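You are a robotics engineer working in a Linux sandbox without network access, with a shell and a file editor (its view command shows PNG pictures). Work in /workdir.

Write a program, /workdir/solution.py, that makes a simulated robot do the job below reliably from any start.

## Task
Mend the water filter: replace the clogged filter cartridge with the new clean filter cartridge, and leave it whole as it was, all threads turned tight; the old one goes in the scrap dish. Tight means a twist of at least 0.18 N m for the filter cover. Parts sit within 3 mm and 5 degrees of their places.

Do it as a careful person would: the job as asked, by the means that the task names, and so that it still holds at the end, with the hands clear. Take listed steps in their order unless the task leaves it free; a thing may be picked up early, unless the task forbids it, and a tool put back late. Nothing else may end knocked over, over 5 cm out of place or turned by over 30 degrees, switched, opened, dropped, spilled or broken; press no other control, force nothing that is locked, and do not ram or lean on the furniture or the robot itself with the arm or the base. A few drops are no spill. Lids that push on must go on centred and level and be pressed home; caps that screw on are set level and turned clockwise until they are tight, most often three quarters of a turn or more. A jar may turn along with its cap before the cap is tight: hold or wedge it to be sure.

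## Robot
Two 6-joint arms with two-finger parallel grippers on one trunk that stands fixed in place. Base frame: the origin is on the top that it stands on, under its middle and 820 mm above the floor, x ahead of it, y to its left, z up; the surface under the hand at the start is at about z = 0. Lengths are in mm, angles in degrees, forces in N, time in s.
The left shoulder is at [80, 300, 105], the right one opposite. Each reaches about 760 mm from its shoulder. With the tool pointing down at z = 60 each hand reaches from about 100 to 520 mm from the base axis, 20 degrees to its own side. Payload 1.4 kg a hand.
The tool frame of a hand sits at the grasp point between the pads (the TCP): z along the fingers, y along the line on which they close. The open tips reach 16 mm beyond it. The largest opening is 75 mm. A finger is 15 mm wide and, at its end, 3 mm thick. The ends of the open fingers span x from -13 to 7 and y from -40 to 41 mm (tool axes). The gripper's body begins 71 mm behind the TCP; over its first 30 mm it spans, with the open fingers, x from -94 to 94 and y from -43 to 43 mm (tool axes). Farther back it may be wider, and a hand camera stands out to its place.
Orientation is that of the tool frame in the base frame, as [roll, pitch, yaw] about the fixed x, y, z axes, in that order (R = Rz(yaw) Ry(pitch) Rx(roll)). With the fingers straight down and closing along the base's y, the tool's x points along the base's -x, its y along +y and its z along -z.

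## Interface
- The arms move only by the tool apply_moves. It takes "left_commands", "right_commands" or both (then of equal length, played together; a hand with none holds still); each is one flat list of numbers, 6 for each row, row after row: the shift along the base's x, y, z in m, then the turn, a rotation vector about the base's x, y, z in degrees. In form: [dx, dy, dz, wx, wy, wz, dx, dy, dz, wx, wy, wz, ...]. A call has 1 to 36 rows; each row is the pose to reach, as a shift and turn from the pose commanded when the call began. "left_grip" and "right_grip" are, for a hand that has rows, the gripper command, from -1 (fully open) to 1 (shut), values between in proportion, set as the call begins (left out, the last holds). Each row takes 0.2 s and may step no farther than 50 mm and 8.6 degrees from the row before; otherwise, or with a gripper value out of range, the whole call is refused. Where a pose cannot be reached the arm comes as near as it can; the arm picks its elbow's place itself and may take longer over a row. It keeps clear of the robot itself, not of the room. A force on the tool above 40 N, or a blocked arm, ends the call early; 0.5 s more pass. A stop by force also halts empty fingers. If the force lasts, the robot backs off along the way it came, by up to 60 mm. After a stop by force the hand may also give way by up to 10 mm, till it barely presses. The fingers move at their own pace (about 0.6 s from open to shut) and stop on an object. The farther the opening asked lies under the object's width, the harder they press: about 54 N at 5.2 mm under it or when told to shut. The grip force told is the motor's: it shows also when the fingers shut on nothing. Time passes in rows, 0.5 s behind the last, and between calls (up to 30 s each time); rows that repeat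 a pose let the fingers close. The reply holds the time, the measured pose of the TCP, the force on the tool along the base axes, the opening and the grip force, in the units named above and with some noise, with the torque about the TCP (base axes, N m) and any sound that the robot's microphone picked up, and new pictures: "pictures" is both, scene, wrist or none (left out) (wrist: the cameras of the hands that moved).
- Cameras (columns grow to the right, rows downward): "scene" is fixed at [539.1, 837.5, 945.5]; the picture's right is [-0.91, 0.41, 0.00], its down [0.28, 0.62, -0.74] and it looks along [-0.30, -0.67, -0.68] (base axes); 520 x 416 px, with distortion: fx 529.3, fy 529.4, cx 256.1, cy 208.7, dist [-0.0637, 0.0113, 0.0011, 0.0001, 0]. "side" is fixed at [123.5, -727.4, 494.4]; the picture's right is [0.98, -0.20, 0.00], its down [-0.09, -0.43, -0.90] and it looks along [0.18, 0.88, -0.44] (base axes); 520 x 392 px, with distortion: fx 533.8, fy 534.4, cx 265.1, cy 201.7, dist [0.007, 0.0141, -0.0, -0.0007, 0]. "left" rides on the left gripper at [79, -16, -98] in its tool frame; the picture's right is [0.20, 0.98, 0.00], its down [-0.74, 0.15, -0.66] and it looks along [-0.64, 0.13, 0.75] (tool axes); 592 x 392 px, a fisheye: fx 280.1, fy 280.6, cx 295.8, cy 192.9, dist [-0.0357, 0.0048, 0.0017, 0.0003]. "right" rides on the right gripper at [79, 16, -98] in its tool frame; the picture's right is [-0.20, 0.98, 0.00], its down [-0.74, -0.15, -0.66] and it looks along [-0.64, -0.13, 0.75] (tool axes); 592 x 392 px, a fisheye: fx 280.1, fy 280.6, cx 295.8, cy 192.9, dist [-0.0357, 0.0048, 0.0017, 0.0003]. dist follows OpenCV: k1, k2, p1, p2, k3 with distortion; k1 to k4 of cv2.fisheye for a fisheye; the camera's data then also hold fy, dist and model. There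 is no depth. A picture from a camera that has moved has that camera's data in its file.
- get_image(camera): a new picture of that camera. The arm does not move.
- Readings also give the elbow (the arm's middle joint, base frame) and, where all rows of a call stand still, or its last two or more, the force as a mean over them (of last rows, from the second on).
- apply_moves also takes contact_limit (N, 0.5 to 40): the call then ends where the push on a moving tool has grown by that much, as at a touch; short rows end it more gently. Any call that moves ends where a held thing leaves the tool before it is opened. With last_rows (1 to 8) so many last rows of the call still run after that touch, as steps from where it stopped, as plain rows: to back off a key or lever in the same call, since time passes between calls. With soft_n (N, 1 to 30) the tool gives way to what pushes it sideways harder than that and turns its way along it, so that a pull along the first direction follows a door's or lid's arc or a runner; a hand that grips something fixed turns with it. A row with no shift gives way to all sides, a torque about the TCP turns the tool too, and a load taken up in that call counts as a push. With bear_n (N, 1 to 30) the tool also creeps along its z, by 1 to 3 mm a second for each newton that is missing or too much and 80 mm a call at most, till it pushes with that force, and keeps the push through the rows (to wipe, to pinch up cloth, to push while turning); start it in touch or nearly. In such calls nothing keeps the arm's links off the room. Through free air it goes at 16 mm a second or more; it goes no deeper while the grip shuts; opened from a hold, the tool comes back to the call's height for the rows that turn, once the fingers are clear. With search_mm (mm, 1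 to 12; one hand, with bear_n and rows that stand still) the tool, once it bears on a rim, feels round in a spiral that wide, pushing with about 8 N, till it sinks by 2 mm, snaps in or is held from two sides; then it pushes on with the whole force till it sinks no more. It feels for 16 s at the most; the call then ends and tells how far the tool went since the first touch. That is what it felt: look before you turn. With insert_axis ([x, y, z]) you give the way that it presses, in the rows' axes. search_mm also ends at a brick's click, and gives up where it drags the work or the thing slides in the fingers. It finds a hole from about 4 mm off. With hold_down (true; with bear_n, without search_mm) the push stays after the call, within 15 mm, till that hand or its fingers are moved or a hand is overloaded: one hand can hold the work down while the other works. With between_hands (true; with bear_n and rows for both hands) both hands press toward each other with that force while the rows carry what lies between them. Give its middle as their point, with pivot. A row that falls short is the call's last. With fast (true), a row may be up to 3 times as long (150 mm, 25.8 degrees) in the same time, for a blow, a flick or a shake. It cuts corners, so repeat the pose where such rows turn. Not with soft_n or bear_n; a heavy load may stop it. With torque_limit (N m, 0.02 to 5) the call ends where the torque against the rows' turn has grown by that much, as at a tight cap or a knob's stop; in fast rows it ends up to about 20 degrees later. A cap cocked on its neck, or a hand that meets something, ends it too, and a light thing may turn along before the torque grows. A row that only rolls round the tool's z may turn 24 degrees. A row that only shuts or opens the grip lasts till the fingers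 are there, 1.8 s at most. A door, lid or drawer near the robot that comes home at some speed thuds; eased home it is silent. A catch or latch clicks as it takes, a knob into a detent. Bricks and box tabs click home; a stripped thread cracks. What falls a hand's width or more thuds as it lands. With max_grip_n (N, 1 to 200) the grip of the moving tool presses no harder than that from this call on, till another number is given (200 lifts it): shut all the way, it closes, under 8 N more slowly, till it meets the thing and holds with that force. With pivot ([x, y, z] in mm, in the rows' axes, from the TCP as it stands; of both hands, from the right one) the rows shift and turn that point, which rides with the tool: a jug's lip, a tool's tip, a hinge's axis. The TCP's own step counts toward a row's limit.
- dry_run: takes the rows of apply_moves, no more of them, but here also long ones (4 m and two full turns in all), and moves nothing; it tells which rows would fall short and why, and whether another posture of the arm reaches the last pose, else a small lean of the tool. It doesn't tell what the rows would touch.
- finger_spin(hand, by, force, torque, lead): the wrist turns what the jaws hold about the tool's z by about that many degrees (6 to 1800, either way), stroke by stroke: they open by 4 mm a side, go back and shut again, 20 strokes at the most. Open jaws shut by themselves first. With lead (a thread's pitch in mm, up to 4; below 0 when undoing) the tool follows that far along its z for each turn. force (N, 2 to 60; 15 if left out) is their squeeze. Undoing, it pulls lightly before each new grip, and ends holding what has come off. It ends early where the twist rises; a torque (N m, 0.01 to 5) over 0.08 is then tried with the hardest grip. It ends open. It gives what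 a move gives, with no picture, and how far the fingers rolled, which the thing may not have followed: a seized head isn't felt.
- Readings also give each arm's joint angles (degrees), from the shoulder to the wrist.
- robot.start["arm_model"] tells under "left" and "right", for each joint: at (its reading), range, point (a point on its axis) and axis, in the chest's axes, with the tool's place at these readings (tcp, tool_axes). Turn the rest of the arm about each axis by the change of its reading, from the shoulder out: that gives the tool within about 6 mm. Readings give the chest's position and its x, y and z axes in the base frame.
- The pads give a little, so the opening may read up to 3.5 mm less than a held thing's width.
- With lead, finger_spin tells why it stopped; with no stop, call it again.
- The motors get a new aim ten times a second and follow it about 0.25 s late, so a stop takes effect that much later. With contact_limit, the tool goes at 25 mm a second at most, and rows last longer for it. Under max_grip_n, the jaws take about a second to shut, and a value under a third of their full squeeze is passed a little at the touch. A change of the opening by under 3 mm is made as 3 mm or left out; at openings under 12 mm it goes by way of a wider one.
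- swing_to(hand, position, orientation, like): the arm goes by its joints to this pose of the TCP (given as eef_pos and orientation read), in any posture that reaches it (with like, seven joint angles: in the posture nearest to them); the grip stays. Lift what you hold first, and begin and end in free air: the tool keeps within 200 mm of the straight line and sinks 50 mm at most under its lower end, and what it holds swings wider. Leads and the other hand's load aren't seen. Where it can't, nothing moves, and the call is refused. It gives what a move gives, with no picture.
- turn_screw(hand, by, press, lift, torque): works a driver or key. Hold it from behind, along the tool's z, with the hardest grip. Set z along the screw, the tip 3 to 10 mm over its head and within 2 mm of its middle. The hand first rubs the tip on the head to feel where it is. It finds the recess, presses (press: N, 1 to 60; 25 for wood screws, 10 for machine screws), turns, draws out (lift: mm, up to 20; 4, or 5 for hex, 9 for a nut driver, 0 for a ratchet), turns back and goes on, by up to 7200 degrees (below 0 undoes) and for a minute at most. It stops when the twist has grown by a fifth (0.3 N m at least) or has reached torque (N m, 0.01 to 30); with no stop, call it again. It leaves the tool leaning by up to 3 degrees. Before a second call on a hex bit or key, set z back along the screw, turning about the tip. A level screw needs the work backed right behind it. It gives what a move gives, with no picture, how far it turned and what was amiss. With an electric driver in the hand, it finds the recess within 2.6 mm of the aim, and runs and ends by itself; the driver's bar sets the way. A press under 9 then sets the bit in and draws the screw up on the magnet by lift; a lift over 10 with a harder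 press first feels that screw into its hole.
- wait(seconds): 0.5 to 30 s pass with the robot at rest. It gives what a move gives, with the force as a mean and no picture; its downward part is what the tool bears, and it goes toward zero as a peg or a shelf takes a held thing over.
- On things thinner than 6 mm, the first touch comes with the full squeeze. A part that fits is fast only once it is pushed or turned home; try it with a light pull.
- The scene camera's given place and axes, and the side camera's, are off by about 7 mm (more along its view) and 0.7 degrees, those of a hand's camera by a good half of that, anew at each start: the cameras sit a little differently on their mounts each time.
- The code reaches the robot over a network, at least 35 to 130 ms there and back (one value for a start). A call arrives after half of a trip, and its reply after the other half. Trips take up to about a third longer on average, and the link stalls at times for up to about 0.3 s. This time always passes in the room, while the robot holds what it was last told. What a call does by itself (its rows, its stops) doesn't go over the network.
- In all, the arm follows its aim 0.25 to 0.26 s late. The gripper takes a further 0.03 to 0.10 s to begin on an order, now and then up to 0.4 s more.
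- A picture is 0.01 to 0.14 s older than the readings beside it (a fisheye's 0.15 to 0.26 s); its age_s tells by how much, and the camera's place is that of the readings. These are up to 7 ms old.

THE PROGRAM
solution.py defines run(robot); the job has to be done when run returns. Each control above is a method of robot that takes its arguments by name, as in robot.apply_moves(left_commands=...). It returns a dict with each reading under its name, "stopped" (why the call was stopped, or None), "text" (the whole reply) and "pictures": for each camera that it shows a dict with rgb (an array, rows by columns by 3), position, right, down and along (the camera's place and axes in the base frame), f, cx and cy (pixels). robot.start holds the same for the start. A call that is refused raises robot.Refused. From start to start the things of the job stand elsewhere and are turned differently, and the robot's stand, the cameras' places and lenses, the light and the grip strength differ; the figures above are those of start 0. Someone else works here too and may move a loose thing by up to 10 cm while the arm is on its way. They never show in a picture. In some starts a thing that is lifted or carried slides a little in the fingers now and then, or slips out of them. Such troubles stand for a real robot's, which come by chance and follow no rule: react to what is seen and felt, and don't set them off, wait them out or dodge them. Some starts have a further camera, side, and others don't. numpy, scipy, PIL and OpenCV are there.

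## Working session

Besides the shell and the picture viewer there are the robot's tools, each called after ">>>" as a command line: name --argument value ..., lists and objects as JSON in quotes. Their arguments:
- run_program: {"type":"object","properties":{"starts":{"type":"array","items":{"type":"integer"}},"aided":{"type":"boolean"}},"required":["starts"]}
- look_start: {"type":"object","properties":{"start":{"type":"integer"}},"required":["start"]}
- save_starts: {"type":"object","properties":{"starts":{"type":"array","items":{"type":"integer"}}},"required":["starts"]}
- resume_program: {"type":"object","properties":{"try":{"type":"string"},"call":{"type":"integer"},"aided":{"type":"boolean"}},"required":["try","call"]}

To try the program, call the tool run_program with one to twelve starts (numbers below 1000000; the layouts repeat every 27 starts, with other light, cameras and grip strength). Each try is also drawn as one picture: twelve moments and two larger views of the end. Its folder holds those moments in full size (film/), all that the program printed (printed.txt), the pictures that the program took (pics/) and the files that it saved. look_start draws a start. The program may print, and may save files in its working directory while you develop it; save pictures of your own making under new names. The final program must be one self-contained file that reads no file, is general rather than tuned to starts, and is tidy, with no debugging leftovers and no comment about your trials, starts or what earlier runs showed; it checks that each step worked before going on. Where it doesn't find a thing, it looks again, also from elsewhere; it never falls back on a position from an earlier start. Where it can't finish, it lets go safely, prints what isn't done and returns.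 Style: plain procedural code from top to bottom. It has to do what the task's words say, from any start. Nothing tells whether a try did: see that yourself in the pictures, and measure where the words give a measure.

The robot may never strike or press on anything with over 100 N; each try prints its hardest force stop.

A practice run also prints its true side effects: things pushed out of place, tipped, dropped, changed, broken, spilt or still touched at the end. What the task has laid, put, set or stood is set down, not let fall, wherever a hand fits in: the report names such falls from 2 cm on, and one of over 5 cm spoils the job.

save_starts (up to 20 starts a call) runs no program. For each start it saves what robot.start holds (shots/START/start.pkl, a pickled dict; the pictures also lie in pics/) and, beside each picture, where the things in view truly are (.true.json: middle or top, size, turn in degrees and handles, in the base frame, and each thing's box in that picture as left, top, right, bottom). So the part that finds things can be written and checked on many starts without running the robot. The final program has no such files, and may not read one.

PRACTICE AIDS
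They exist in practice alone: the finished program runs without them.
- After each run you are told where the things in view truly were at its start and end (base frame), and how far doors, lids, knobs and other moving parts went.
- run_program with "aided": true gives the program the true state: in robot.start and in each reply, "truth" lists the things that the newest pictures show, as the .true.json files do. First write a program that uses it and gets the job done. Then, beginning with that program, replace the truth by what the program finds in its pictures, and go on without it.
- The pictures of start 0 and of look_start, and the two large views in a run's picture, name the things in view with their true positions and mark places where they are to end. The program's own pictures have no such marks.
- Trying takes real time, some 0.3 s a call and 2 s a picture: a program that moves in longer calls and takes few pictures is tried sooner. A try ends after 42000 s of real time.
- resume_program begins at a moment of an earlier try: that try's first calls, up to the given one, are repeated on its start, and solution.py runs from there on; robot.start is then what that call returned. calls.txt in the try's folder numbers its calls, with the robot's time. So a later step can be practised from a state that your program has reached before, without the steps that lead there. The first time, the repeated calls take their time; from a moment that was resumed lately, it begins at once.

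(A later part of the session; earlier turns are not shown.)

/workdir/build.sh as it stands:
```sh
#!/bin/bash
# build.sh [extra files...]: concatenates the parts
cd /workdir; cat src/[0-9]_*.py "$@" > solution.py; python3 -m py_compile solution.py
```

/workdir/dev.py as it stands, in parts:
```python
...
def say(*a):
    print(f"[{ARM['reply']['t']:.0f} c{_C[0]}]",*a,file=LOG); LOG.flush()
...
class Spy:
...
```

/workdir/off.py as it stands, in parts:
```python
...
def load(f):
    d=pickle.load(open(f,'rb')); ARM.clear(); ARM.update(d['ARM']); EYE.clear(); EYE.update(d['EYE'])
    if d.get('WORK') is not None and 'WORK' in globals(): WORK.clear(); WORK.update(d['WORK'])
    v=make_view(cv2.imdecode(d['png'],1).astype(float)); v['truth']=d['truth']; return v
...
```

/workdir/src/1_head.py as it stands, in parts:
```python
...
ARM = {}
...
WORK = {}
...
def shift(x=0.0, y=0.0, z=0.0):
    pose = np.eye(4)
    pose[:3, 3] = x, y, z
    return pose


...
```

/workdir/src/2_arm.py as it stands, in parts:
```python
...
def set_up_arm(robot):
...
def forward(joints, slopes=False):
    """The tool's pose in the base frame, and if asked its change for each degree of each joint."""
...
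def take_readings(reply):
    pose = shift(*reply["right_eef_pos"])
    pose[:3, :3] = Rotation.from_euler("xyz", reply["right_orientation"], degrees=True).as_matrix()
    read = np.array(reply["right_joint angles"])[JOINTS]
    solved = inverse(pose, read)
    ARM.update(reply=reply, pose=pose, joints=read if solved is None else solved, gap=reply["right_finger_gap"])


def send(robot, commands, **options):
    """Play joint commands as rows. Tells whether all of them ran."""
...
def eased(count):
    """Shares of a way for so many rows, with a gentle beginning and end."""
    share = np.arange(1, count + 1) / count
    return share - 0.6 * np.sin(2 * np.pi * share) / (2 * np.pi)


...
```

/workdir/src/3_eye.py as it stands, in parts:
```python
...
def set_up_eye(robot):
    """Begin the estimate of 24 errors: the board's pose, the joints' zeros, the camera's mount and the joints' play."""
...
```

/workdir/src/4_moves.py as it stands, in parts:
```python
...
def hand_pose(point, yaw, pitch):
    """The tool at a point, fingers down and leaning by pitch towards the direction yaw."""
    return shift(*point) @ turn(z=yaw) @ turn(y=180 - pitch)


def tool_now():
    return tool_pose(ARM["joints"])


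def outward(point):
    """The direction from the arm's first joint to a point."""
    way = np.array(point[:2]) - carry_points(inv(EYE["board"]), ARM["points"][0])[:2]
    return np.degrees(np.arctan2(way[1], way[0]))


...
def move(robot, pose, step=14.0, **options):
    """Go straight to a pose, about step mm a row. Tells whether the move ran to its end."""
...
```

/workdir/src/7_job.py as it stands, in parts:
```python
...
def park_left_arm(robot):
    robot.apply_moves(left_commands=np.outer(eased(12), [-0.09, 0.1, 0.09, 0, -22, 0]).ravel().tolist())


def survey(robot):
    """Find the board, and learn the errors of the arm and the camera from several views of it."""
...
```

```bash
cd /workdir && cat e4.py; cat runs/016_start0/log.txt | cut -c1-200 | head -60; cat cal.py | head -40
```

```text
def run(robot):
    robot=Spy(robot); restore(robot,'/workdir/runs/015_start0/w040.pkl')
    say(ARM['band'],ARM['bias'],ARM['joints'])
    sink(robot,-8); T=tool_now(); say(T[:3,3])
    rng=np.random.default_rng(0); m=np.array([0,0,0,1,1,0.])
    for label,back,sh in (('4row1.2',1.2,(0.25,.5,.75,1)),('1row0.5',0.5,(1,)),('2row0.5',0.5,(.5,1)),('8row0.5',0.5,np.arange(1,9)/8),('ease',1.2,eased(8))):
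        E=[]
        q0=ARM['joints'].copy()
        for k in range(6):
            q=ARM['joints'].copy(); q[3:5]=q0[3:5]+rng.uniform(-.3,.3,2)
            a=q+ARM['bias']-m*(ARM['band']+back); b=q+ARM['bias']+m*ARM['band']
            send(robot,[a]*2+[a+s*(b-a) for s in sh]); e1=ARM['joints']-q; take_readings(robot.wait(seconds=0.5)); E.append(np.r_[e1[3:5],ARM['joints']-q])
        E=np.array(E); say(label,'J4',E[:,5],'J5',E[:,6],'creep',abs(E[:,:2]-E[:,5:7]).max().round(2),'others',abs(E[:,[2,3,4,7]]).max(0))
    for j in range(6):
        out=[]; u=np.eye(6)[j]
        for side in (1,-1):
            q=ARM['joints'].copy(); o=[]
            for s in np.arange(0,1.21,0.15):
                send(robot,[q+ARM['bias']+u*side*(ARM['band']*0.7+s)]); o.append((ARM['joints']-q)[j]*side)
            out.append(np.array(o))
        say('steps',j,*out)
[374 c1] [0.41 0.59 0.89 0.95 0.88 0.66] [-0.03 -0.51 -0.2   0.03 -0.12 -0.07] [40.9  16.63 83.62 74.67 90.48  0.89]
[376 c2] [  1.82   1.18 135.21]
[393 c14] 4row1.2 J4 [ 0.15 -0.21  0.13  0.05  0.28  0.35] J5 [-0.07 -0.01 -0.05  0.07  0.13 -0.01] creep 0.37 others [0.06 0.08 0.07 0.06]
[406 c26] 1row0.5 J4 [0.09 0.19 0.26 0.41 0.14 0.15] J5 [ 0.08 -0.11 -0.04  0.15 -0.07 -0.09] creep 0.31 others [0.08 0.09 0.1  0.07]
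[421 c38] 2row0.5 J4 [0.14 0.15 0.08 0.19 0.24 0.09] J5 [ 0.06 -0.29 -0.09  0.06  0.07 -0.09] creep 0.22 others [0.04 0.07 0.09 0.08]
[442 c50] 8row0.5 J4 [0.03 0.21 0.32 0.45 0.38 0.13] J5 [-0.13 -0.22 -0.19 -0.11  0.16 -0.17] creep 0.11 others [0.1  0.07 0.12 0.04]
[464 c62] ease J4 [ 0.23 -0.13  0.02  0.21  0.48 -0.01] J5 [ 0.1   0.15 -0.14  0.01  0.02  0.08] creep 0.46 others [0.06 0.09 0.17 0.05]
[478 c80] steps 0 [0.2  0.08 0.3  0.33 0.47 0.6  0.72 0.77 0.79] [0.27 0.29 0.31 0.39 0.68 0.77 0.81 1.09 1.15]
[492 c98] steps 1 [0.01 0.02 0.01 0.03 0.02 0.1  0.11 0.12 0.12] [0.09 0.11 0.11 0.1  0.12 0.12 0.12 0.59 0.58]
[506 c116] steps 2 [0.07 0.1  0.19 0.43 0.45 0.84 0.87 0.87 1.2 ] [0.05 0.08 0.05 0.35 0.45 0.47 1.06 1.06 1.04]
[520 c134] steps 3 [-0.01 -0.01 -0.02  0.58  0.58  0.59  0.58  0.58  1.16] [-0.02  0.17  0.17  0.24  0.46  0.44  0.66  0.66  0.65]
[534 c152] steps 4 [0.1 0.1 0.2 0.2 0.2 0.2 0.7 0.8 0.8] [0.3 0.3 0.3 0.4 0.4 0.5 0.5 1.  1. ]
[548 c170] steps 5 [ 0.08 -0.01 -0.01  0.29  0.3   0.48  0.7   0.8   0.8 ] [0.1  0.1  0.1  0.55 0.62 0.62 0.71 1.1  1.1 ]
from off import *
# per-rim residual radius / height, given poses fitted with the present model
def rimstats(items,name):
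    part=PARTS[name]; rows={}
    for v,p,eye in items:
        EYE.update(eye)
        for i,rim in enumerate(part['rims']):
            for half in (('near','far') if rim[2]=='both' else (rim[2],)):
                keep=dict(part); part.update(rims=((rim[0],rim[1],half),),walls=())
                PARTS['_']=part; o=part_outline('_',p,v['camera']); part.update(keep)
                if o.shape[1]<3: continue
                px=to_pixels(v['camera'],carry_points(p,o)); c=v[part['colour']]; cl=v['clear']
                e,n,g=find_edges(v,[(0.4*cl,cl),(0.6*c*cl,(1-c)*cl)],px,3)
                def d(q): return ((to_pixels(v['camera'],carry_points(p,q))-px[0])*n).sum(1)
                rad=o[0].copy(); rad[:,:2]*=1+0.1/abs(rim[0]); up=o[0]+[0,0,0.1]
                rows.setdefault((rim,half),[]).append(np.c_[d(rad)*10,d(up)*10,((e-px[0])*n).sum(1)][g])
    for k,R in rows.items():
        R=np.vstack(R); w=np.ones(len(R))
        for _ in range(5):
            x=np.linalg.lstsq(R[:,:2]*w[:,None],R[:,2]*w,rcond=None)[0]; r=R[:,2]-R[:,:2]@x; w=1/np.sqrt(1+(r/0.4)**2)
        print(name,k,len(R),'dr,dz',x,'med px',np.median(R[:,2]).round(2),'mad',np.median(abs(r)).round(2))
if __name__=='__main__':
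    I={n:[] for n in PARTS}
    for f in sorted(glob.glob(sys.argv[1]+'/w*.pkl'))[int(sys.argv[2]):]:
        v=seen(f); out=[]
        B=inv(EYE['board']@twist(EYE['errors'][:6]))
        for name in list(I):
            if name==WORK['held'] or name not in WORK['at']: continue
            p=WORK['at'][name]
            if name=='old cartridge': p=shift(z=30)
            if name=='cover' and p[2,3]>30: continue
            p=spot_part(v,name,p,12)
            if p is not None and norm(p[:3,3]-v['camera'][:3,3])<260: I[name].append((v,p,dict(EYE))); out.append(f"{name[:3]} {p[0,3]:.1f} {p[1,3]:.1f} {fit_part(v,name,p,[1,1,0,0,0,1])[1]:.2f}")
        print(f[-7:-4],*out,sep=' | ')
    for n in I:
        if I[n]: rimstats(I[n],n)
```

```bash
cd /workdir && cat > e5.py <<'EOF'
def run(robot):
    robot=Spy(robot); set_up_arm(robot); set_up_eye(robot); WORK.clear(); WORK['held']=None
    park_left_arm(robot); survey(robot)
    D=[]
    def mf():
        middle, lags = ARM["joints"] + ARM["bias"] - [0, 1, 1, 3, 0, 0], []
        for side in (-1, 1, -1, 1,-1):
            first, last = ARM["command"], middle + side * 1.6+side*ARM['band']
            send(robot, [first + share * (last - first) for share in eased(6)])
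            a=ARM["command"] - ARM["joints"]
            take_readings(robot.wait(seconds=0.5))
            lags.append((a,ARM["command"] - ARM["joints"],ARM['joints'].copy(),ARM['reply']['right_contact_force']))
        L=np.array([l[1] for l in lags]); up,down=(L[1]+L[3])/2,(L[2]+L[4])/2
        ARM['band']=(up-down)/2; ARM['bias']=(up+down)/2
        J=forward(ARM['joints'],True)[1]
        say('r',norm(ARM['pose'][:2,3]-ARM['points'][0][:2]).round(0),'lever',J[2,1:4],'band',ARM['band'],'bias',ARM['bias'],'rep',(abs(L[1]-L[3])+abs(L[2]-L[4]))/2)
        D.append((lags,J))
    for p,pitch in (((-70,-150,165),10),((-70,-60,110),10),((0,0,185),14),((0,100,130),15),((0,180,130),25),((-43,260,130),38),((-43,150,120),20),((50,-190,150),10),((-140,-150,90),5)):
        travel_to=hand_pose(p,outward(p),pitch)
        move(robot,shift(z=max(0,175-tool_now()[2,3])*(norm(tool_now()[:2,3])<200))@tool_now())
        if norm(p[:2])<200: move(robot,shift(z=175-p[2])@travel_to)
        move(robot,travel_to); mf()
    pickle.dump(D,open('fr.pkl','wb'))
EOF
./build.sh dev.py e5.py
```

```text
(no output)
```

>>> run_program --starts '[0,4]' --aided true

```text
start 0: the program ran to its end; ended at 205 s after 133 calls; force stops 0; side effects: none; picture: runs/017_start0/film.png
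truly, at the start (base frame, mm): clean filter cartridge middle [344.0, -200.0, 50.0], turned -95.0 degrees; filter cover middle [303.0, -89.0, 88.0], turned -95.0 degrees; filter scrap top [284.0, 186.0, 16.0], turned -95.0 degrees; hair dryer switch middle [391.0, 376.0, 48.0], turned to -0.0 degrees (shut 0.0, open 50.0); hair dryer middle [371.0, 344.0, 36.0], turned -95.0 degrees; roller heater switch middle [482.0, 244.0, 28.0], turned to -0.0 degrees (shut 0.0, open 50.0); curling wand cord middle [517.0, -347.0, 49.0]; roller heater lid middle [558.0, 313.0, 102.0], turned to -0.0 degrees (shut 0.0, open 95.0); hot roller middle [404.0, 432.0, 30.0], turned 85.0 degrees; toothbrush charger middle [531.0, -302.0, 17.0], turned -95.0 degrees; rechargeable cell middle [351.0, -418.0, 8.0], turned -75.0 degrees; nail lamp button middle [537.0, -177.0, 109.0], slid to -0.0 (shut 0.0, open 3.0); scrap dish middle [284.0, 186.0, 22.0], turned -95.0 degrees; roller heater middle [559.0, 313.0, 35.0], turned -95.0 degrees; sprung minus contact middle [474.0, -438.0, 24.0], slid to -0.0 (shut 0.0, open 4.0); battery charger middle [487.0, -439.0, 14.0], turned -95.0 degrees
truly, at the end (base frame, mm): clean filter cartridge middle [344.0, -200.0, 50.0], turned -95.0 degrees; filter cover middle [303.0, -89.0, 88.0], turned -95.0 degrees; filter scrap top [284.0, 186.0, 16.0], turned -95.0 degrees; hair dryer middle [371.0, 344.0, 36.0], turned -95.0 degrees; hair dryer switch middle [391.0, 376.0, 48.0], turned to -0.0 degrees (shut 0.0, open 50.0); water filter housing middle [303.0, -89.0, 38.0], turned -95.0 degrees; hot roller middle [404.0, 432.0, 30.0], turned 85.0 degrees; curling wand switch middle [246.0, -408.0, 44.0], turned to -0.0 degrees (shut 0.0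, open 50.0); water filter work board middle [305.0, -16.0, 15.0], turned -95.0 degrees; curling wand middle [242.0, -508.0, 18.0], turned -95.0 degrees; cleaner start button middle [485.0, 515.0, 25.0], slid to -0.0 (shut 0.0, open 3.0); scrap dish middle [284.0, 186.0, 22.0], turned -95.0 degrees; roller heater lid middle [558.0, 313.0, 102.0], turned to -0.0 degrees (shut 0.0, open 95.0); rechargeable cell middle [351.0, -418.0, 8.0], turned -75.0 degrees; roller heater switch middle [482.0, 244.0, 28.0], turned to -0.0 degrees (shut 0.0, open 50.0); roller heater middle [559.0, 313.0, 35.0], turned -95.0 degrees
truly, parts that move: hair dryer switch turns from 0 (shut) to 50 (open) degrees: -0 at the start, -0 to -0 on the way, -0 at the end; roller heater switch turns from 0 (shut) to 50 (open) degrees: -0 at the start, -0 to -0 on the way, -0 at the end; roller heater lid turns from 0 (shut) to 95 (open) degrees: -0 at the start, -0 to -0 on the way, -0 at the end; nail lamp button slides from 0 (shut) to 3 (open) mm: -0 at the start, -0 to -0 on the way, -0 at the end; sprung minus contact slides from 0 (shut) to 4 (open) mm: -0 at the start, -0 to -0 on the way, -0 at the end; curling wand switch turns from 0 (shut) to 50 (open) degrees: -0 at the start, -0 to -0 on the way, -0 at the end; cleaner start button slides from 0 (shut) to 3 (open) mm: -0 at the start, -0 to -0 on the way, -0 at the end; ultrasonic cleaner lid turns from 0 (shut) to 100 (open) degrees: -0 at the start, -0 to -0 on the way, -0 at the end

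start 4: the program ran to its end; ended at 222 s after 133 calls; force stops 0; side effects: none; picture: runs/017_start4/film.png
truly, at the start (base frame, mm): clean filter cartridge middle [360.0, -124.0, 50.0], turned -86.0 degrees; filter cover middle [303.0, -20.0, 88.0], turned -86.0 degrees; filter scrap top [240.0, 248.0, 16.0], turned -86.0 degrees; roller heater switch middle [427.0, 337.0, 28.0], turned to -0.0 degrees (shut 0.0, open 50.0); rechargeable cell middle [401.0, -338.0, 8.0], turned -66.0 degrees; curling wand switch middle [296.0, -344.0, 44.0], turned to -0.0 degrees (shut 0.0, open 50.0); wax heat dial middle [410.0, 185.0, 40.0], turned to 0.0 degrees (shut 0.0, open 140.0); roller heater lid middle [491.0, 417.0, 102.0], turned to -0.0 degrees (shut 0.0, open 95.0); sprung minus contact middle [526.0, -338.0, 24.0], slid to -0.0 (shut 0.0, open 4.0); wax warmer middle [498.0, 192.0, 38.0], turned -86.0 degrees; curling wand middle [308.0, -444.0, 18.0], turned -86.0 degrees; curling wand cord middle [554.0, -242.0, 49.0]; battery charger middle [539.0, -337.0, 14.0], turned -86.0 degrees; roller heater middle [491.0, 417.0, 35.0], turned -86.0 degrees; hair dryer switch middle [316.0, 452.0, 48.0], turned to -0.0 degrees (shut 0.0, open 50.0); scrap dish middle [240.0, 248.0, 22.0], turned -86.0 degrees
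truly, at the end (base frame, mm): clean filter cartridge middle [360.0, -124.0, 50.0], turned -86.0 degrees; filter cover middle [303.0, -20.0, 88.0], turned -86.0 degrees; filter scrap top [240.0, 248.0, 16.0], turned -86.0 degrees; hair dryer switch middle [316.0, 452.0, 48.0], turned to -0.0 degrees (shut 0.0, open 50.0); hair dryer middle [301.0, 418.0, 36.0], turned -86.0 degrees; water filter housing middle [303.0, -20.0, 38.0], turned -86.0 degrees; roller heater lid middle [491.0, 417.0, 102.0], turned to -0.0 degrees (shut 0.0, open 95.0); hot roller middle [319.0, 510.0, 30.0], turned 94.0 degrees; curling wand switch middle [296.0, -344.0, 44.0], turned to -0.0 degrees (shut 0.0, open 50.0); roller heater switch middle [427.0, 337.0, 28.0], turned to -0.0 degrees (shut 0.0, open 50.0); water filter work board middle [292.0, 52.0, 15.0], turned -86.0 degrees; scrap dish middle [240.0, 248.0, 22.0], turned -86.0 degrees; roller heater middle [491.0, 417.0, 35.0], turned -86.0 degrees; curling wand middle [308.0, -444.0, 18.0], turned -86.0 degrees; wax heat dial middle [410.0, 185.0, 40.0], turned to 0.0 degrees (shut 0.0, open 140.0); rechargeable cell middle [401.0, -338.0, 8.0], turned -66.0 degrees
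truly, parts that move: roller heater switch turns from 0 (shut) to 50 (open) degrees: -0 at the start, -0 to -0 on the way, -0 at the end; curling wand switch turns from 0 (shut) to 50 (open) degrees: -0 at the start, -0 to -0 on the way, -0 at the end; wax heat dial turns from 0 (shut) to 140 (open) degrees: 0 at the start, 0 to 0 on the way, 0 at the end; roller heater lid turns from 0 (shut) to 95 (open) degrees: -0 at the start, -0 to -0 on the way, -0 at the end; sprung minus contact slides from 0 (shut) to 4 (open) mm: -0 at the start, -0 to -0 on the way, -0 at the end; hair dryer switch turns from 0 (shut) to 50 (open) degrees: -0 at the start, -0 to -0 on the way, -0 at the end; lavender oil bottle pump slides from 0 (shut) to 14 (open) mm: -0 at the start, -0 to -0 on the way, -0 at the end; cleaner start button slides from 0 (shut) to 3 (open) mm: -0 at the start, -0 to -0 on the way, -0 at the end
```

```bash
cd /workdir && for s in 0 4; do grep "\] r " runs/017_start$s/log.txt | cut -c1-220;  grep "follow" runs/017_start$s/log.txt | cut -c1-180 | tail -22; done
```

```text
[48 c31] r 200.0 lever [-3.14 -4.87 -0.68] band [0.47 0.52 0.91 0.97 0.83 0.79] bias [ 0.06 -0.04 -0.1  -0.23  0.    0.13] rep [0.19 0.1  0.21 0.16 0.33 0.24]
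[68 c44] r 262.0 lever [-4.22 -5.04 -0.64] band [0.42 0.69 1.14 0.76 0.88 0.6 ] bias [ 0.02 -0.13 -0.03 -0.28  0.01  0.03] rep [0.07 0.17 0.33 0.32 0.07 0.31]
[87 c57] r 343.0 lever [-5.64 -5.06 -0.9 ] band [0.3  0.97 0.94 0.82 0.66 0.39] bias [ 0.07 -0.09 -0.19 -0.09  0.04  0.03] rep [0.25 0.11 0.14 0.2  0.15 0.14]
[106 c70] r 428.0 lever [-7.12 -5.26 -0.94] band [0.4  1.52 0.61 1.03 0.77 0.68] bias [ 0.13  0.03 -0.58  0.09  0.04  0.06] rep [0.23 0.29 0.43 0.29 0.28 0.21]
[125 c83] r 493.0 lever [-8.26 -6.06 -1.78] band [0.45 1.21 1.06 0.89 0.94 0.57] bias [-0.07  0.26 -0.74  0.37 -0.12 -0.14] rep [0.12 0.18 0.27 0.24 0.08 0.06]
[143 c95] r 547.0 lever [-9.2  -6.87 -2.53] band [0.4  1.36 0.97 0.98 0.66 0.62] bias [ 0.14 -0.35  0.1  -0.18  0.13  0.02] rep [0.2  0.29 0.5  0.13 0.4  0.25]
[163 c108] r 447.0 lever [-7.46 -5.73 -1.38] band [0.42 1.26 0.87 0.9  0.77 0.59] bias [ 0.16 -0.1  -0.18 -0.18  0.2   0.03] rep [0.14 0.13 0.48 0.46 0.12 0.16]
[186 c121] r 303.0 lever [-4.93 -5.04 -0.73] band [0.48 0.98 0.92 0.9  0.79 0.62] bias [ 0.2  -0.34  0.05 -0.24 -0.05  0.11] rep [0.14 0.23 0.29 0.23 0.07 0.32]
[205 c133] r 148.0 lever [-2.24 -4.72 -0.35] band [0.44 0.16 0.78 1.04 0.79 0.47] bias [-0.16 -0.47 -0.74 -1.34 -0.84 -0.33] rep [0.13 0.13 0.11 0.04 0.18 0.12]
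[50 c32]   follow 5 free d [0. 0. 0. 0. 0. 0.] e [ 0.1  -0.06  0.04  0.03  0.13  0.09] mm [-0.3 -0.1 -0. ] bias [ 0.06 -0.04 -0.1  -0.23  0.    0.13]
[52 c33]   follow 6 free d [21. 15. -9.  4.  2.  1.] e [ 0.54 -0.2   0.36 -0.32  0.32  0.33] mm [-1.1  1.  -0.8] bias [-0.22  0.06 -0.28 -0.07  0.    0.13]
[53 c34]   follow 5 free d [ -1.  -1.  15. -14.  -0.  -0.] e [-0.28  0.51 -0.21  0.53  0.01 -0.18] mm [-0.1 -1.8 -0.9] bias [-0.22 -0.2  -0.18 -0.33  0.    0.13]
[69 c45]   follow 5 free d [  0.   1. -11.  10.   0.   0.] e [-0.06 -0.08 -0.18 -0.43  0.08 -0.05] mm [2.1 1.1 1.6] bias [ 0.02 -0.09  0.06 -0.07  0.01  0.03]
[71 c46]   follow 5 free d [  0.  18. -18.   6.   2.   2.] e [ 0.06 -0.17 -0.19 -0.31 -0.09 -0.12] mm [1.  1.5 1.9] bias [ 0.02 -0.    0.16  0.09  0.06  0.09]
[72 c47]   follow 5 free d [-0.  1. -3.  3.  0.  0.] e [ 0.09 -0.46  0.41 -0.13 -0.04  0.1 ] mm [-1.5 -0.4  0.6] bias [ 0.02  0.23 -0.05  0.15  0.06  0.09]
[88 c58]   follow 5 free d [ 0.  0.  0.  0.  0. -0.] e [ 0.11  0.12 -0.06  0.04  0.04  0.1 ] mm [-0.2  0.6 -0.4] bias [ 0.07 -0.09 -0.19 -0.09  0.04  0.03]
[90 c59]   follow 7 free d [ 11.  20. -20.   7.   2.   1.] e [-0.16 -0.47  0.3  -0.41 -0.23  0.03] mm [ 0.5 -0.   1.9] bias [ 0.15  0.14 -0.34  0.11  0.15  0.03]
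[92 c60]   follow 5 free d [  0.  -2.  14. -11.   0.  -0.] e [ 0.06  0.94 -0.44  0.53  0.17  0.16] mm [-0.2 -0.1 -4.3] bias [ 0.15 -0.33 -0.12 -0.15  0.15  0.03]
[108 c71]   follow 5 free d [ 0.  1. -6.  5.  0.  0.] e [ 0.05  0.33 -0.06  0.23  0.12  0.05] mm [-0.3 -0.2 -2.3] bias [ 0.13 -0.13 -0.55 -0.03  0.04  0.06]
[109 c72]   follow 5 free d [  7.  10. -16.   4.   1.   1.] e [ 0.17  0.12  0.05 -0.05  0.02  0.21] mm [-1.1  1.  -1.2] bias [ 0.05 -0.2  -0.57 -0.    0.03 -0.04]
[111 c73]   follow 5 free d [ -0.  -4.  16. -13.  -0.  -0.] e [-0.14  0.12 -0.41  0.11 -0.   -0.07] mm [1.6 0.2 1.2] bias [ 0.05 -0.26 -0.37 -0.06  0.03 -0.04]
[127 c84]   follow 5 free d [0. 0. 0. 0. 0. 0.] e [ 0.05  0.09 -0.13  0.14 -0.03 -0.05] mm [-0.4  0.2 -0.2] bias [-0.07  0.26 -0.74  0.37 -0.12 -0.14]
[129 c85]   follow 8 free d [ 10.   4.   6. -13.   1.   2.] e [-0.09  0.23 -0.56  0.94  0.08 -0.15] mm [ 0.4 -1.9 -0.4] bias [-0.02  0.14 -0.46 -0.1  -0.12 -0.07]
[145 c96]   follow 5 free d [0. 0. 0. 0. 0. 0.] e [0.14 0.03 0.01 0.06 0.03 0.02] mm [-1.2  0.4 -0.5] bias [ 0.14 -0.35  0.1  -0.18  0.13  0.02]
[147 c97]   follow 10 free d [-4. -3. -6. 35.  2.  2.] e [ 0.16  0.01 -0.25 -0.03  0.05  0.03] mm [-0.5  1.3  1.2] bias [ 0.06 -0.35  0.23 -0.16  0.13  0.02]
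[149 c98]   follow 5 free d [ -0.  -3.  17. -14.  -0.  -0.] e [ 0.16 -0.17  0.75  0.14 -0.03  0.13] mm [-3.  -2.4 -2.7] bias [ 0.06 -0.27 -0.15 -0.23  0.13  0.02]
[165 c109]   follow 5 free d [-0.  1. -5.  4. -0. -0.] e [ 0.06  0.04 -0.12 -0.02  0.03 -0.12] mm [-0.   0.6  0.4] bias [ 0.16 -0.12 -0.12 -0.17  0.2   0.03]
[171 c110]   follow 27 free d [-55. -20.  22.  18.   2.   2.] e [-0.08  0.72 -0.46  0.38  0.21 -0.09] mm [ 0.9 -1.  -1.3] bias [ 0.2  -0.48  0.11 -0.36  0.2   0.08]
[172 c111]   follow 5 free d [ 0. -2.  7. -6. -0.  0.] e [ 0.12 -0.56 -0.03  0.03  0.06  0.01] mm [-0.5  0.4  2.6] bias [ 0.2  -0.21  0.12 -0.37  0.2   0.08]
[188 c122]   follow 5 free d [0. 0. 0. 0. 0. 0.] e [-0.02  0.01  0.06 -0.07 -0.01 -0.02] mm [ 0.1 -0.1 -0.3] bias [ 0.2  -0.34  0.05 -0.24 -0.05  0.11]
[192 c123]   follow 17 free d [ 37. -28.  40.   4.   1.   2.] e [-5.22  0.48 -2.39  0.1  -0.28 -2.76] mm [14.9 -4.5  8.8] bias [ 0.2  -0.34  0.05 -0.24 -0.05  0.11]
[52 c31] r 246.0 lever [-3.95 -4.88 -0.62] band [0.35 0.67 1.11 0.92 0.84 0.76] bias [ 0.02  0.09 -0.44  0.01 -0.11 -0.08] rep [0.02 0.42 0.38 0.08 0.22 0.26]
[73 c44] r 306.0 lever [-4.99 -4.91 -0.51] band [0.44 1.11 0.8  1.01 0.78 0.86] bias [ 0.2   0.09 -0.38  0.01  0.1   0.08] rep [0.36 0.17 0.71 0.58 0.12 0.25]
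[94 c57] r 391.0 lever [-6.47 -4.94 -0.89] band [0.36 1.2  0.82 0.88 0.72 0.86] bias [ 0.04 -0.05 -0.57  0.29 -0.02 -0.06] rep [0.14 0.54 0.76 0.64 0.2  0.24]
[115 c70] r 468.0 lever [-7.82 -5.05 -0.88] band [0.42 1.45 0.75 0.92 0.85 0.78] bias [ 0.05 -0.15 -0.44  0.15 -0.05  0.  ] rep [0.16 0.34 0.37 0.2  0.09 0.15]
[136 c83] r 538.0 lever [-9.03 -5.69 -1.74] band [0.43 1.35 0.71 0.62 0.83 0.83] bias [ 0.09 -0.06 -0.36  0.29  0.09  0.02] rep [0.06 0.89 2.04 0.75 0.09 0.16]
[156 c95] r 581.0 lever [-9.79 -6.64 -2.46] band [0.27 1.41 0.65 0.88 0.71 0.74] bias [ 0.02 -0.26 -0.03 -0.21  0.04 -0.12] rep [0.19 0.17 0.57 0.19 0.24 0.28]
[176 c108] r 487.0 lever [-8.15 -5.52 -1.26] band [0.38 1.42 1.07 0.86 0.73 0.86] bias [ 0.07 -0.1  -0.44  0.11 -0.01 -0.  ] rep [0.12 0.15 0.21 0.46 0.2  0.17]
[201 c121] r 343.0 lever [-5.63 -4.89 -0.6 ] band [0.57 0.99 1.05 0.86 0.92 0.98] bias [ 0.01 -0.31  0.01 -0.27 -0.2  -0.16] rep [0.18 0.09 0.43 0.25 0.23 0.18]
[222 c133] r 195.0 lever [-3.05 -4.71 -0.31] band [0.57 0.66 1.01 0.81 0.76 0.96] bias [ 0.01  0.06 -0.25 -0.11 -0.12 -0.18] rep [0.1  0.19 0.13 0.24 0.15 0.15]
[54 c32]   follow 5 free d [0. 0. 0. 0. 0. 0.] e [ 0.09  0.02 -0.04  0.02  0.1  -0.01] mm [0.  0.1 0.1] bias [ 0.02  0.09 -0.44  0.01 -0.11 -0.08]
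[56 c33]   follow 7 free d [ 18.  15. -12.   7.   1.   0.] e [-0.14 -0.42  0.45 -0.53 -0.19 -0.16] mm [ 0.3 -0.  -0.1] bias [ 0.09  0.3  -0.66  0.27 -0.11 -0.08]
[58 c34]   follow 5 free d [  0.  -1.  16. -14.   0.   0.] e [ 0.04  0.54 -0.44  0.9  -0.07  0.22] mm [-1.6 -1.  -0.4] bias [ 0.09  0.3  -0.44 -0.18 -0.11 -0.08]
[75 c45]   follow 5 free d [ -0.   1. -11.  10.  -0.  -0.] e [ 0.21  0.32 -0.08 -0.14  0.17 -0.08] mm [ 0.4  1.3 -1.2] bias [ 0.2  -0.07 -0.34  0.08  0.1   0.08]
[77 c46]   follow 5 free d [  0.  19. -24.   9.   2.   2.] e [ 0.36 -0.47  0.92 -0.94 -0.01  0.06] mm [-1.4  2.  -1.1] bias [ 0.2   0.16 -0.8   0.56  0.1   0.05]
[78 c47]   follow 5 free d [-0.  1. -4.  4.  0. -0.] e [ 0.03  0.02 -0.23  0.42 -0.04  0.03] mm [-0.9 -0.6  0.8] bias [ 0.2   0.15 -0.68  0.35  0.1   0.05]
[96 c58]   follow 5 free d [ 0.  0.  0.  0.  0. -0.] e [ 0.06  0.07 -0.05  0.07  0.12  0.05] mm [-0.1 -0.  -0.3] bias [ 0.04 -0.05 -0.57  0.29 -0.02 -0.06]
[98 c59]   follow 8 free d [ 11.  21. -23.   8.   1.   1.] e [ 0.02 -0.07 -0.21  0.18  0.09  0.19] mm [-0.2 -0.3  1.4] bias [ 0.03 -0.01 -0.47  0.2  -0.02 -0.06]
[100 c60]   follow 5 free d [-0. -1. 13. -9. -0. -0.] e [-0.07  0.42  0.13  0.25 -0.13 -0.14] mm [-0.5 -1.2 -3.7] bias [ 0.03 -0.22 -0.53  0.07 -0.02 -0.06]
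[117 c71]   follow 5 free d [-0.  2. -8.  5. -0. -0.] e [ 0.1  -0.78  1.14 -0.76  0.09 -0.  ] mm [-0.7 -0.1  1.2] bias [ 0.05  0.23 -1.01  0.53 -0.05  0.  ]
[119 c72]   follow 6 free d [  7.  13. -21.   4.   1.   2.] e [-0.14  0.04 -0.55  0.81 -0.1   0.02] mm [-0.2 -2.5  1.4] bias [ 0.12  0.22 -0.73  0.13 -0.   -0.01]
[120 c73]   follow 5 free d [  0.  -3.  16. -10.   0.  -0.] e [ 0.12  0.08 -0.1   0.21  0.   -0.03] mm [-1.2 -0.  -0.4] bias [ 0.12  0.17 -0.68  0.02 -0.   -0.01]
[138 c84]   follow 5 free d [0. 0. 0. 0. 0. 0.] e [ 0.2   0.14 -0.89  0.26  0.16  0.08] mm [-0.9  1.5  3.4] bias [ 0.09 -0.06 -0.36  0.29  0.09  0.02]
[140 c85]   follow 8 free d [  9.  -1.  15. -16.   1.   1.] e [ 0.    0.09 -1.19  1.39  0.04 -0.02] mm [-0.6 -1.9  3.9] bias [ 0.09 -0.1   0.24 -0.4   0.09  0.02]
[157 c96]   follow 5 free d [ 0.  0.  0.  0.  0. -0.] e [ 0.09 -0.07  2.19 -0.72  0.18  0.06] mm [ -1.3  -2.  -12.1] bias [ 0.02 -0.26 -0.03 -0.21  0.04 -0.12]
[160 c97]   follow 9 free d [ -4.  -0. -11.  36.   2.   1.] e [ 0.5  -0.07  0.05 -0.38  0.2   0.06] mm [-2.6  2.7  0.6] bias [-0.24 -0.22 -0.05 -0.02 -0.06 -0.12]
[161 c98]   follow 5 free d [ -0.  -6.  23. -16.  -0.  -0.] e [ 0.02  0.55 -0.43  0.88  0.04  0.1 ] mm [-1.  -1.8 -2.7] bias [-0.24 -0.5   0.16 -0.46 -0.06 -0.12]
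[178 c109]   follow 5 free d [-0.  2. -9.  6. -0. -0.] e [ 0.24 -0.35  0.23 -0.58  0.21  0.04] mm [-0.7  1.9  2.4] bias [ 0.07  0.08 -0.55  0.4  -0.01 -0.  ]
[184 c110]   follow 26 free d [-47. -23.  31.  12.   2.   3.] e [ 0.26  0.5  -0.6   0.36 -0.04  0.23] mm [ 0.5  2.  -0.1] bias [-0.06 -0.17 -0.25  0.22 -0.01 -0.12]
[186 c111]   follow 5 free d [-0. -2.  8. -6.  0. -0.] e [-0.06 -0.13 -0.03  0.5  -0.11 -0.19] mm [-2.  -0.7  0.8] bias [-0.06 -0.11 -0.24 -0.03 -0.01 -0.12]
[203 c122]   follow 5 free d [0. 0. 0. 0. 0. 0.] e [ 0.13  0.1  -0.09 -0.    0.11  0.03] mm [ 0.3  0.6 -0.1] bias [ 0.01 -0.31  0.01 -0.27 -0.2  -0.16]
[207 c123]   follow 17 free d [ 30. -27.  45.  -4.   1.   0.] e [-0.2  -0.59  0.25 -0.27 -0.36 -0.22] mm [-0.2  0.3  0.3] bias [ 0.11 -0.02 -0.12 -0.27 -0.2  -0.06]
```

```bash
cd /workdir && python3 -c "
import pickle,numpy as np
np.set_printoptions(precision=2,suppress=True,linewidth=170)
D=pickle.load(open('runs/017_start4/fr.pkl','rb'))
for i in (1,2,4,5):
    print(i)
    for l in D[i][0]: print(' lag0',l[0],'lag1',l[1],'q',l[2],l[3])
"; grep TXT runs/017_start*/log.txt | cut -c1-250 | head -20; sed -n 88,100p runs/017_start4/calls.txt | cut -c1-250
```

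```text
1
 lag0 [-0.36 -1.17 -1.06 -1.27 -0.92 -1.04] lag1 [-0.32 -1.12 -1.12 -1.15 -0.8  -1.  ] q [ 48.08   1.16 101.36  60.39  89.28   0.26] [-0.8, 0.9, -2.5]
 lag0 [0.44 1.32 0.38 1.18 0.89 0.79] lag1 [0.39 1.32 0.26 1.19 0.79 0.74] q [ 51.28   3.26 105.39  63.09  92.57   3.24] [0.8, -0.3, 1.2]
 lag0 [-0.43 -1.06 -0.61 -1.53 -0.95 -0.82] lag1 [-0.35 -1.07 -0.62 -1.41 -0.65 -0.84] q [ 48.11   1.11 100.86  60.64  89.13   0.1 ] [-0.7, 0.2, -1.1]
 lag0 [0.93 1.01 0.67 1.03 1.16 1.18] lag1 [0.89 1.06 0.58 0.86 0.96 1.13] q [ 50.78   3.52 105.07  63.42  92.4    2.85] [1.1, -1.1, 1.8]
 lag0 [-0.06 -0.94 -1.82 -0.63 -0.83 -0.75] lag1 [-0.13 -0.98 -1.73 -0.59 -0.72 -0.72] q [ 47.89   1.02 101.96  59.82  89.19  -0.01] [0.0, 0.5, -1.5]
2
 lag0 [-0.3  -1.63 -0.77 -1.08 -0.92 -1.  ] lag1 [-0.3  -1.68 -0.64 -0.96 -0.78 -0.9 ] q [46.81 20.09 60.13 77.68 89.58  0.19] [0.4, 1.7, 0.0]
 lag0 [ 0.51  1.51 -0.15  1.38  0.96  1.11] lag1 [ 0.49  1.51 -0.18  1.39  0.83  0.99] q [50.09 22.32 64.46 80.56 92.72  3.21] [-0.3, -0.2, 1.8]
 lag0 [-0.39 -1.38 -1.16 -0.93 -0.81 -0.98] lag1 [-0.38 -1.42 -1.06 -1.   -0.81 -0.97] q [46.88 19.83 60.55 77.72 89.6   0.26] [-0.4, 0.5, -2.2]
 lag0 [0.34 0.91 0.55 1.17 0.83 0.94] lag1 [0.32 0.79 0.67 0.94 0.57 0.62] q [50.26 23.05 63.61 81.01 92.98  3.57] [0.1, -0.6, 1.0]
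 lag0 [-0.45 -0.95 -2.13 -0.09 -0.88 -1.13] lag1 [-0.26 -1.07 -1.72 -0.18 -0.67 -0.86] q [46.77 19.48 61.21 76.91 89.46  0.15] [-1.6, -0.7, -1.8]
4
 lag0 [-0.61 -1.2  -1.32 -0.47 -0.96 -1.2 ] lag1 [-0.63 -1.01 -1.29 -0.09 -0.91 -1.13] q [61.55 45.49 33.03 66.99 89.33  0.04] [1.9, 5.2, 2.4]
 lag0 [0.58 1.09 0.61 1.17 1.1  0.95] lag1 [0.51 1.06 0.68 0.92 0.98 0.88] q [64.46 49.52 35.75 71.02 92.33  2.8 ] [-1.3, -2.3, 0.0]
 lag0 [-0.32 -0.69 -2.87  0.47 -0.94 -0.87] lag1 [-0.29 -0.75 -2.77  0.42 -0.71 -0.69] q [61.21 45.22 34.51 66.48 89.13 -0.41] [1.3, 2.4, 0.9]
 lag0 [0.54 1.74 0.08 1.24 0.91 1.01] lag1 [0.53 1.53 0.02 0.91 0.86 0.8 ] q [64.44 49.05 36.41 71.04 92.45  2.87] [-0.1, -2.7, -0.6]
 lag0 [-0.38 -2.08  0.63 -1.54 -0.88 -0.93] lag1 [-0.39 -2.07  0.65 -1.07 -0.78 -0.93] q [61.31 46.55 31.09 67.97 89.19 -0.16] [1.8, 4.6, 1.9]
5
 lag0 [-0.44 -2.71  0.47 -1.9  -0.87 -0.91] lag1 [-0.43 -2.74  0.52 -1.93 -0.8  -0.84] q [69.04 44.31 40.72 49.98 89.07 -0.33] [-0.3, -0.6, -2.0]
 lag0 [0.24 1.12 0.16 0.97 0.76 0.61] lag1 [0.21 1.06 0.26 0.72 0.54 0.42] q [72.46 46.42 45.6  51.77 92.6   3.27] [-1.6, -3.0, -0.3]
 lag0 [-0.44 -1.81 -0.34 -1.39 -0.84 -0.98] lag1 [-0.37 -1.74 -0.48 -1.22 -0.7  -0.94] q [68.98 43.31 41.72 49.28 88.97 -0.22] [0.6, 3.2, 0.9]
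 lag0 [0.37 1.45 0.73 1.   1.11 0.91] lag1 [0.36 1.26 0.99 0.61 0.96 0.81] q [72.31 46.22 44.87 51.88 92.17  2.88] [0.4, -2.1, 1.0]
 lag0 [-0.13 -1.5  -1.15 -1.19 -0.64 -0.98] lag1 [-0.14 -1.6  -0.89 -0.95 -0.63 -0.78] q [68.75 43.17 42.13 49.01 88.9  -0.39] [0.1, 1.4, -0.4]
runs/017_start0/log.txt:[0 c1] TXT apply_moves left joints allow a turn about the tool's z of: [100.0, -150.0]
runs/017_start0/log.txt:[188 c123] TXT apply_moves right hand out of reach, approached as far as the arm can: row 15 (row 15: the arm would meet the robot's body; short by 6.0 mm and 1.0 degrees)
runs/017_start0/log.txt:[194 c126] TXT apply_moves right hand out of reach, approached as far as the arm can: row 5 (row 5: the arm would meet the robot's body; short by 9.0 mm and 3.0 degrees)
runs/017_start0/log.txt:[200 c130] TXT apply_moves right hand out of reach, approached as far as the arm can: row 5 (row 5: the arm would meet the robot's body; short by 7.0 mm and 2.0 degrees)
runs/017_start4/log.txt:[0 c1] TXT apply_moves left joints allow a turn about the tool's z of: [100.0, -150.0]
88 144.8 s apply_moves
89 146.0 s wait
90 148.0 s apply_moves
91 149.2 s wait
92 151.1 s apply_moves
93 152.2 s wait
94 154.3 s apply_moves
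95 155.5 s wait
96 157.2 s apply_moves
97 159.7 s apply_moves
98 161.3 s apply_moves
99 163.3 s apply_moves
100 164.5 s wait
```

```bash
cd /workdir && ls runs/017_start4/*.pkl | tail -3 && cat > e6.py <<'EOF'
def run(robot):
    robot=Spy(robot); set_up_arm(robot); 
    T=ARM['pose']; u=T[:3,3]-ARM['points'][1]; u/=norm(u)
    say(ARM['joints'],u)
    def go(ds):
        r=robot.apply_moves(right_commands=np.ravel([np.r_[u*d/1000,0,0,0] for d in ds]).tolist()); take_readings(r)
    def rd():
        take_readings(robot.wait(seconds=0.5)); q=ARM['joints']; return q[2]
    go([-10]); 
    for label,calls in (('1row',[[20]]),('8row',[np.arange(1,9)*2.5]),('17+3',[[17],[3]]),('1+4',[[20]*5]),('zero',[[20],[0],[0],[0]])):
        E=[];F=[]
        for k in range(8):
            for c in calls: go(c)
            E.append(rd()); go([-20]); F.append(rd())
        say(label,'out',np.array(E),np.std(E).round(2),'back',np.array(F),np.std(F).round(2))
EOF
./build.sh dev.py e6.py; sed -n 72,76p runs/017_start4/calls.txt
```

```text
runs/017_start4/w001.pkl
runs/017_start4/w002.pkl
runs/017_start4/w003.pkl
72 118.8 s apply_moves
73 120.5 s apply_moves
74 122.3 s apply_moves
75 123.5 s wait
76 125.4 s apply_moves
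```

>>> resume_program --try "017_start4" --call 84

```text
start 4: the program ran to its end; ended at 349 s after 193 calls; force stops 0; side effects: none; picture: runs/018_start4/film.png
truly, at the start (base frame, mm): clean filter cartridge middle [360.0, -124.0, 50.0], turned -86.0 degrees; filter cover middle [303.0, -20.0, 88.0], turned -86.0 degrees; filter scrap top [240.0, 248.0, 16.0], turned -86.0 degrees; roller heater switch middle [427.0, 337.0, 28.0], turned to -0.0 degrees (shut 0.0, open 50.0); rechargeable cell middle [401.0, -338.0, 8.0], turned -66.0 degrees; curling wand switch middle [296.0, -344.0, 44.0], turned to -0.0 degrees (shut 0.0, open 50.0); wax heat dial middle [410.0, 185.0, 40.0], turned to 0.0 degrees (shut 0.0, open 140.0); roller heater lid middle [491.0, 417.0, 102.0], turned to -0.0 degrees (shut 0.0, open 95.0); sprung minus contact middle [526.0, -338.0, 24.0], slid to -0.0 (shut 0.0, open 4.0); wax warmer middle [498.0, 192.0, 38.0], turned -86.0 degrees; curling wand middle [308.0, -444.0, 18.0], turned -86.0 degrees; curling wand cord middle [554.0, -242.0, 49.0]; battery charger middle [539.0, -337.0, 14.0], turned -86.0 degrees; roller heater middle [491.0, 417.0, 35.0], turned -86.0 degrees; hair dryer switch middle [316.0, 452.0, 48.0], turned to -0.0 degrees (shut 0.0, open 50.0); scrap dish middle [240.0, 248.0, 22.0], turned -86.0 degrees
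truly, at the end (base frame, mm): clean filter cartridge middle [360.0, -124.0, 50.0], turned -86.0 degrees; filter cover middle [303.0, -20.0, 88.0], turned -86.0 degrees; filter scrap top [240.0, 248.0, 16.0], turned -86.0 degrees; wax heat dial middle [410.0, 185.0, 40.0], turned to 0.0 degrees (shut 0.0, open 140.0); scrap dish middle [240.0, 248.0, 22.0], turned -86.0 degrees; hair dryer switch middle [316.0, 452.0, 48.0], turned to -0.0 degrees (shut 0.0, open 50.0); hair dryer middle [301.0, 418.0, 36.0], turned -86.0 degrees; water filter work board middle [292.0, 52.0, 15.0], turned -86.0 degrees; roller heater lid middle [491.0, 417.0, 102.0], turned to -0.0 degrees (shut 0.0, open 95.0); hot roller middle [319.0, 510.0, 30.0], turned 94.0 degrees; roller heater switch middle [427.0, 337.0, 28.0], turned to -0.0 degrees (shut 0.0, open 50.0); water filter housing middle [303.0, -20.0, 38.0], turned -86.0 degrees; wax warmer middle [498.0, 192.0, 38.0], turned -86.0 degrees; roller heater middle [491.0, 417.0, 35.0], turned -86.0 degrees; cleaner start button middle [387.0, 605.0, 25.0], slid to -0.0 (shut 0.0, open 3.0); hair dryer cord middle [529.0, 566.0, 56.0]
truly, parts that move: roller heater switch turns from 0 (shut) to 50 (open) degrees: -0 at the start, -0 to -0 on the way, -0 at the end; curling wand switch turns from 0 (shut) to 50 (open) degrees: -0 at the start, -0 to -0 on the way, -0 at the end; wax heat dial turns from 0 (shut) to 140 (open) degrees: 0 at the start, 0 to 0 on the way, 0 at the end; roller heater lid turns from 0 (shut) to 95 (open) degrees: -0 at the start, -0 to -0 on the way, -0 at the end; sprung minus contact slides from 0 (shut) to 4 (open) mm: -0 at the start, -0 to -0 on the way, -0 at the end; hair dryer switch turns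 from 0 (shut) to 50 (open) degrees: -0 at the start, -0 to -0 on the way, -0 at the end; lavender oil bottle pump slides from 0 (shut) to 14 (open) mm: -0 at the start, -0 to -0 on the way, -0 at the end; cleaner start button slides from 0 (shut) to 3 (open) mm: -0 at the start, -0 to -0 on the way, -0 at the end
```

```bash
cd /workdir && cat runs/018_start4/log.txt
```

```text
[138 c0] [61.52 46.78 29.99 68.33 89.35 -0.07] [0.44 0.89 0.14]
[172 c33] 1row out [17.82 17.07 19.07 16.35 17.27 16.29 17.3  16.12] 0.91 back [42.29 42.21 43.22 42.09 41.22 43.   42.85 43.02] 0.62
[216 c65] 8row out [18.41 19.14 18.19 15.   18.29 18.97 18.27 18.63] 1.22 back [43.26 42.19 42.76 42.51 42.84 42.69 43.18 43.16] 0.34
[255 c105] 17+3 out [21.02 19.45 19.47 17.55 16.64 16.41 20.07 17.15] 1.63 back [44.13 42.19 42.42 42.22 42.14 41.67 42.95 41.78] 0.74
[294 c137] 1+4 out [17.26 17.15 19.26 19.67 17.1  17.33 16.73 20.11] 1.27 back [43.45 43.97 43.43 43.83 43.43 42.39 43.66 43.09] 0.46
[348 c193] zero out [17.26 16.6  17.37 18.3  19.12 17.39 18.96 19.54] 0.99 back [41.9  41.57 41.76 43.15 42.59 43.   43.11 41.81] 0.63
```

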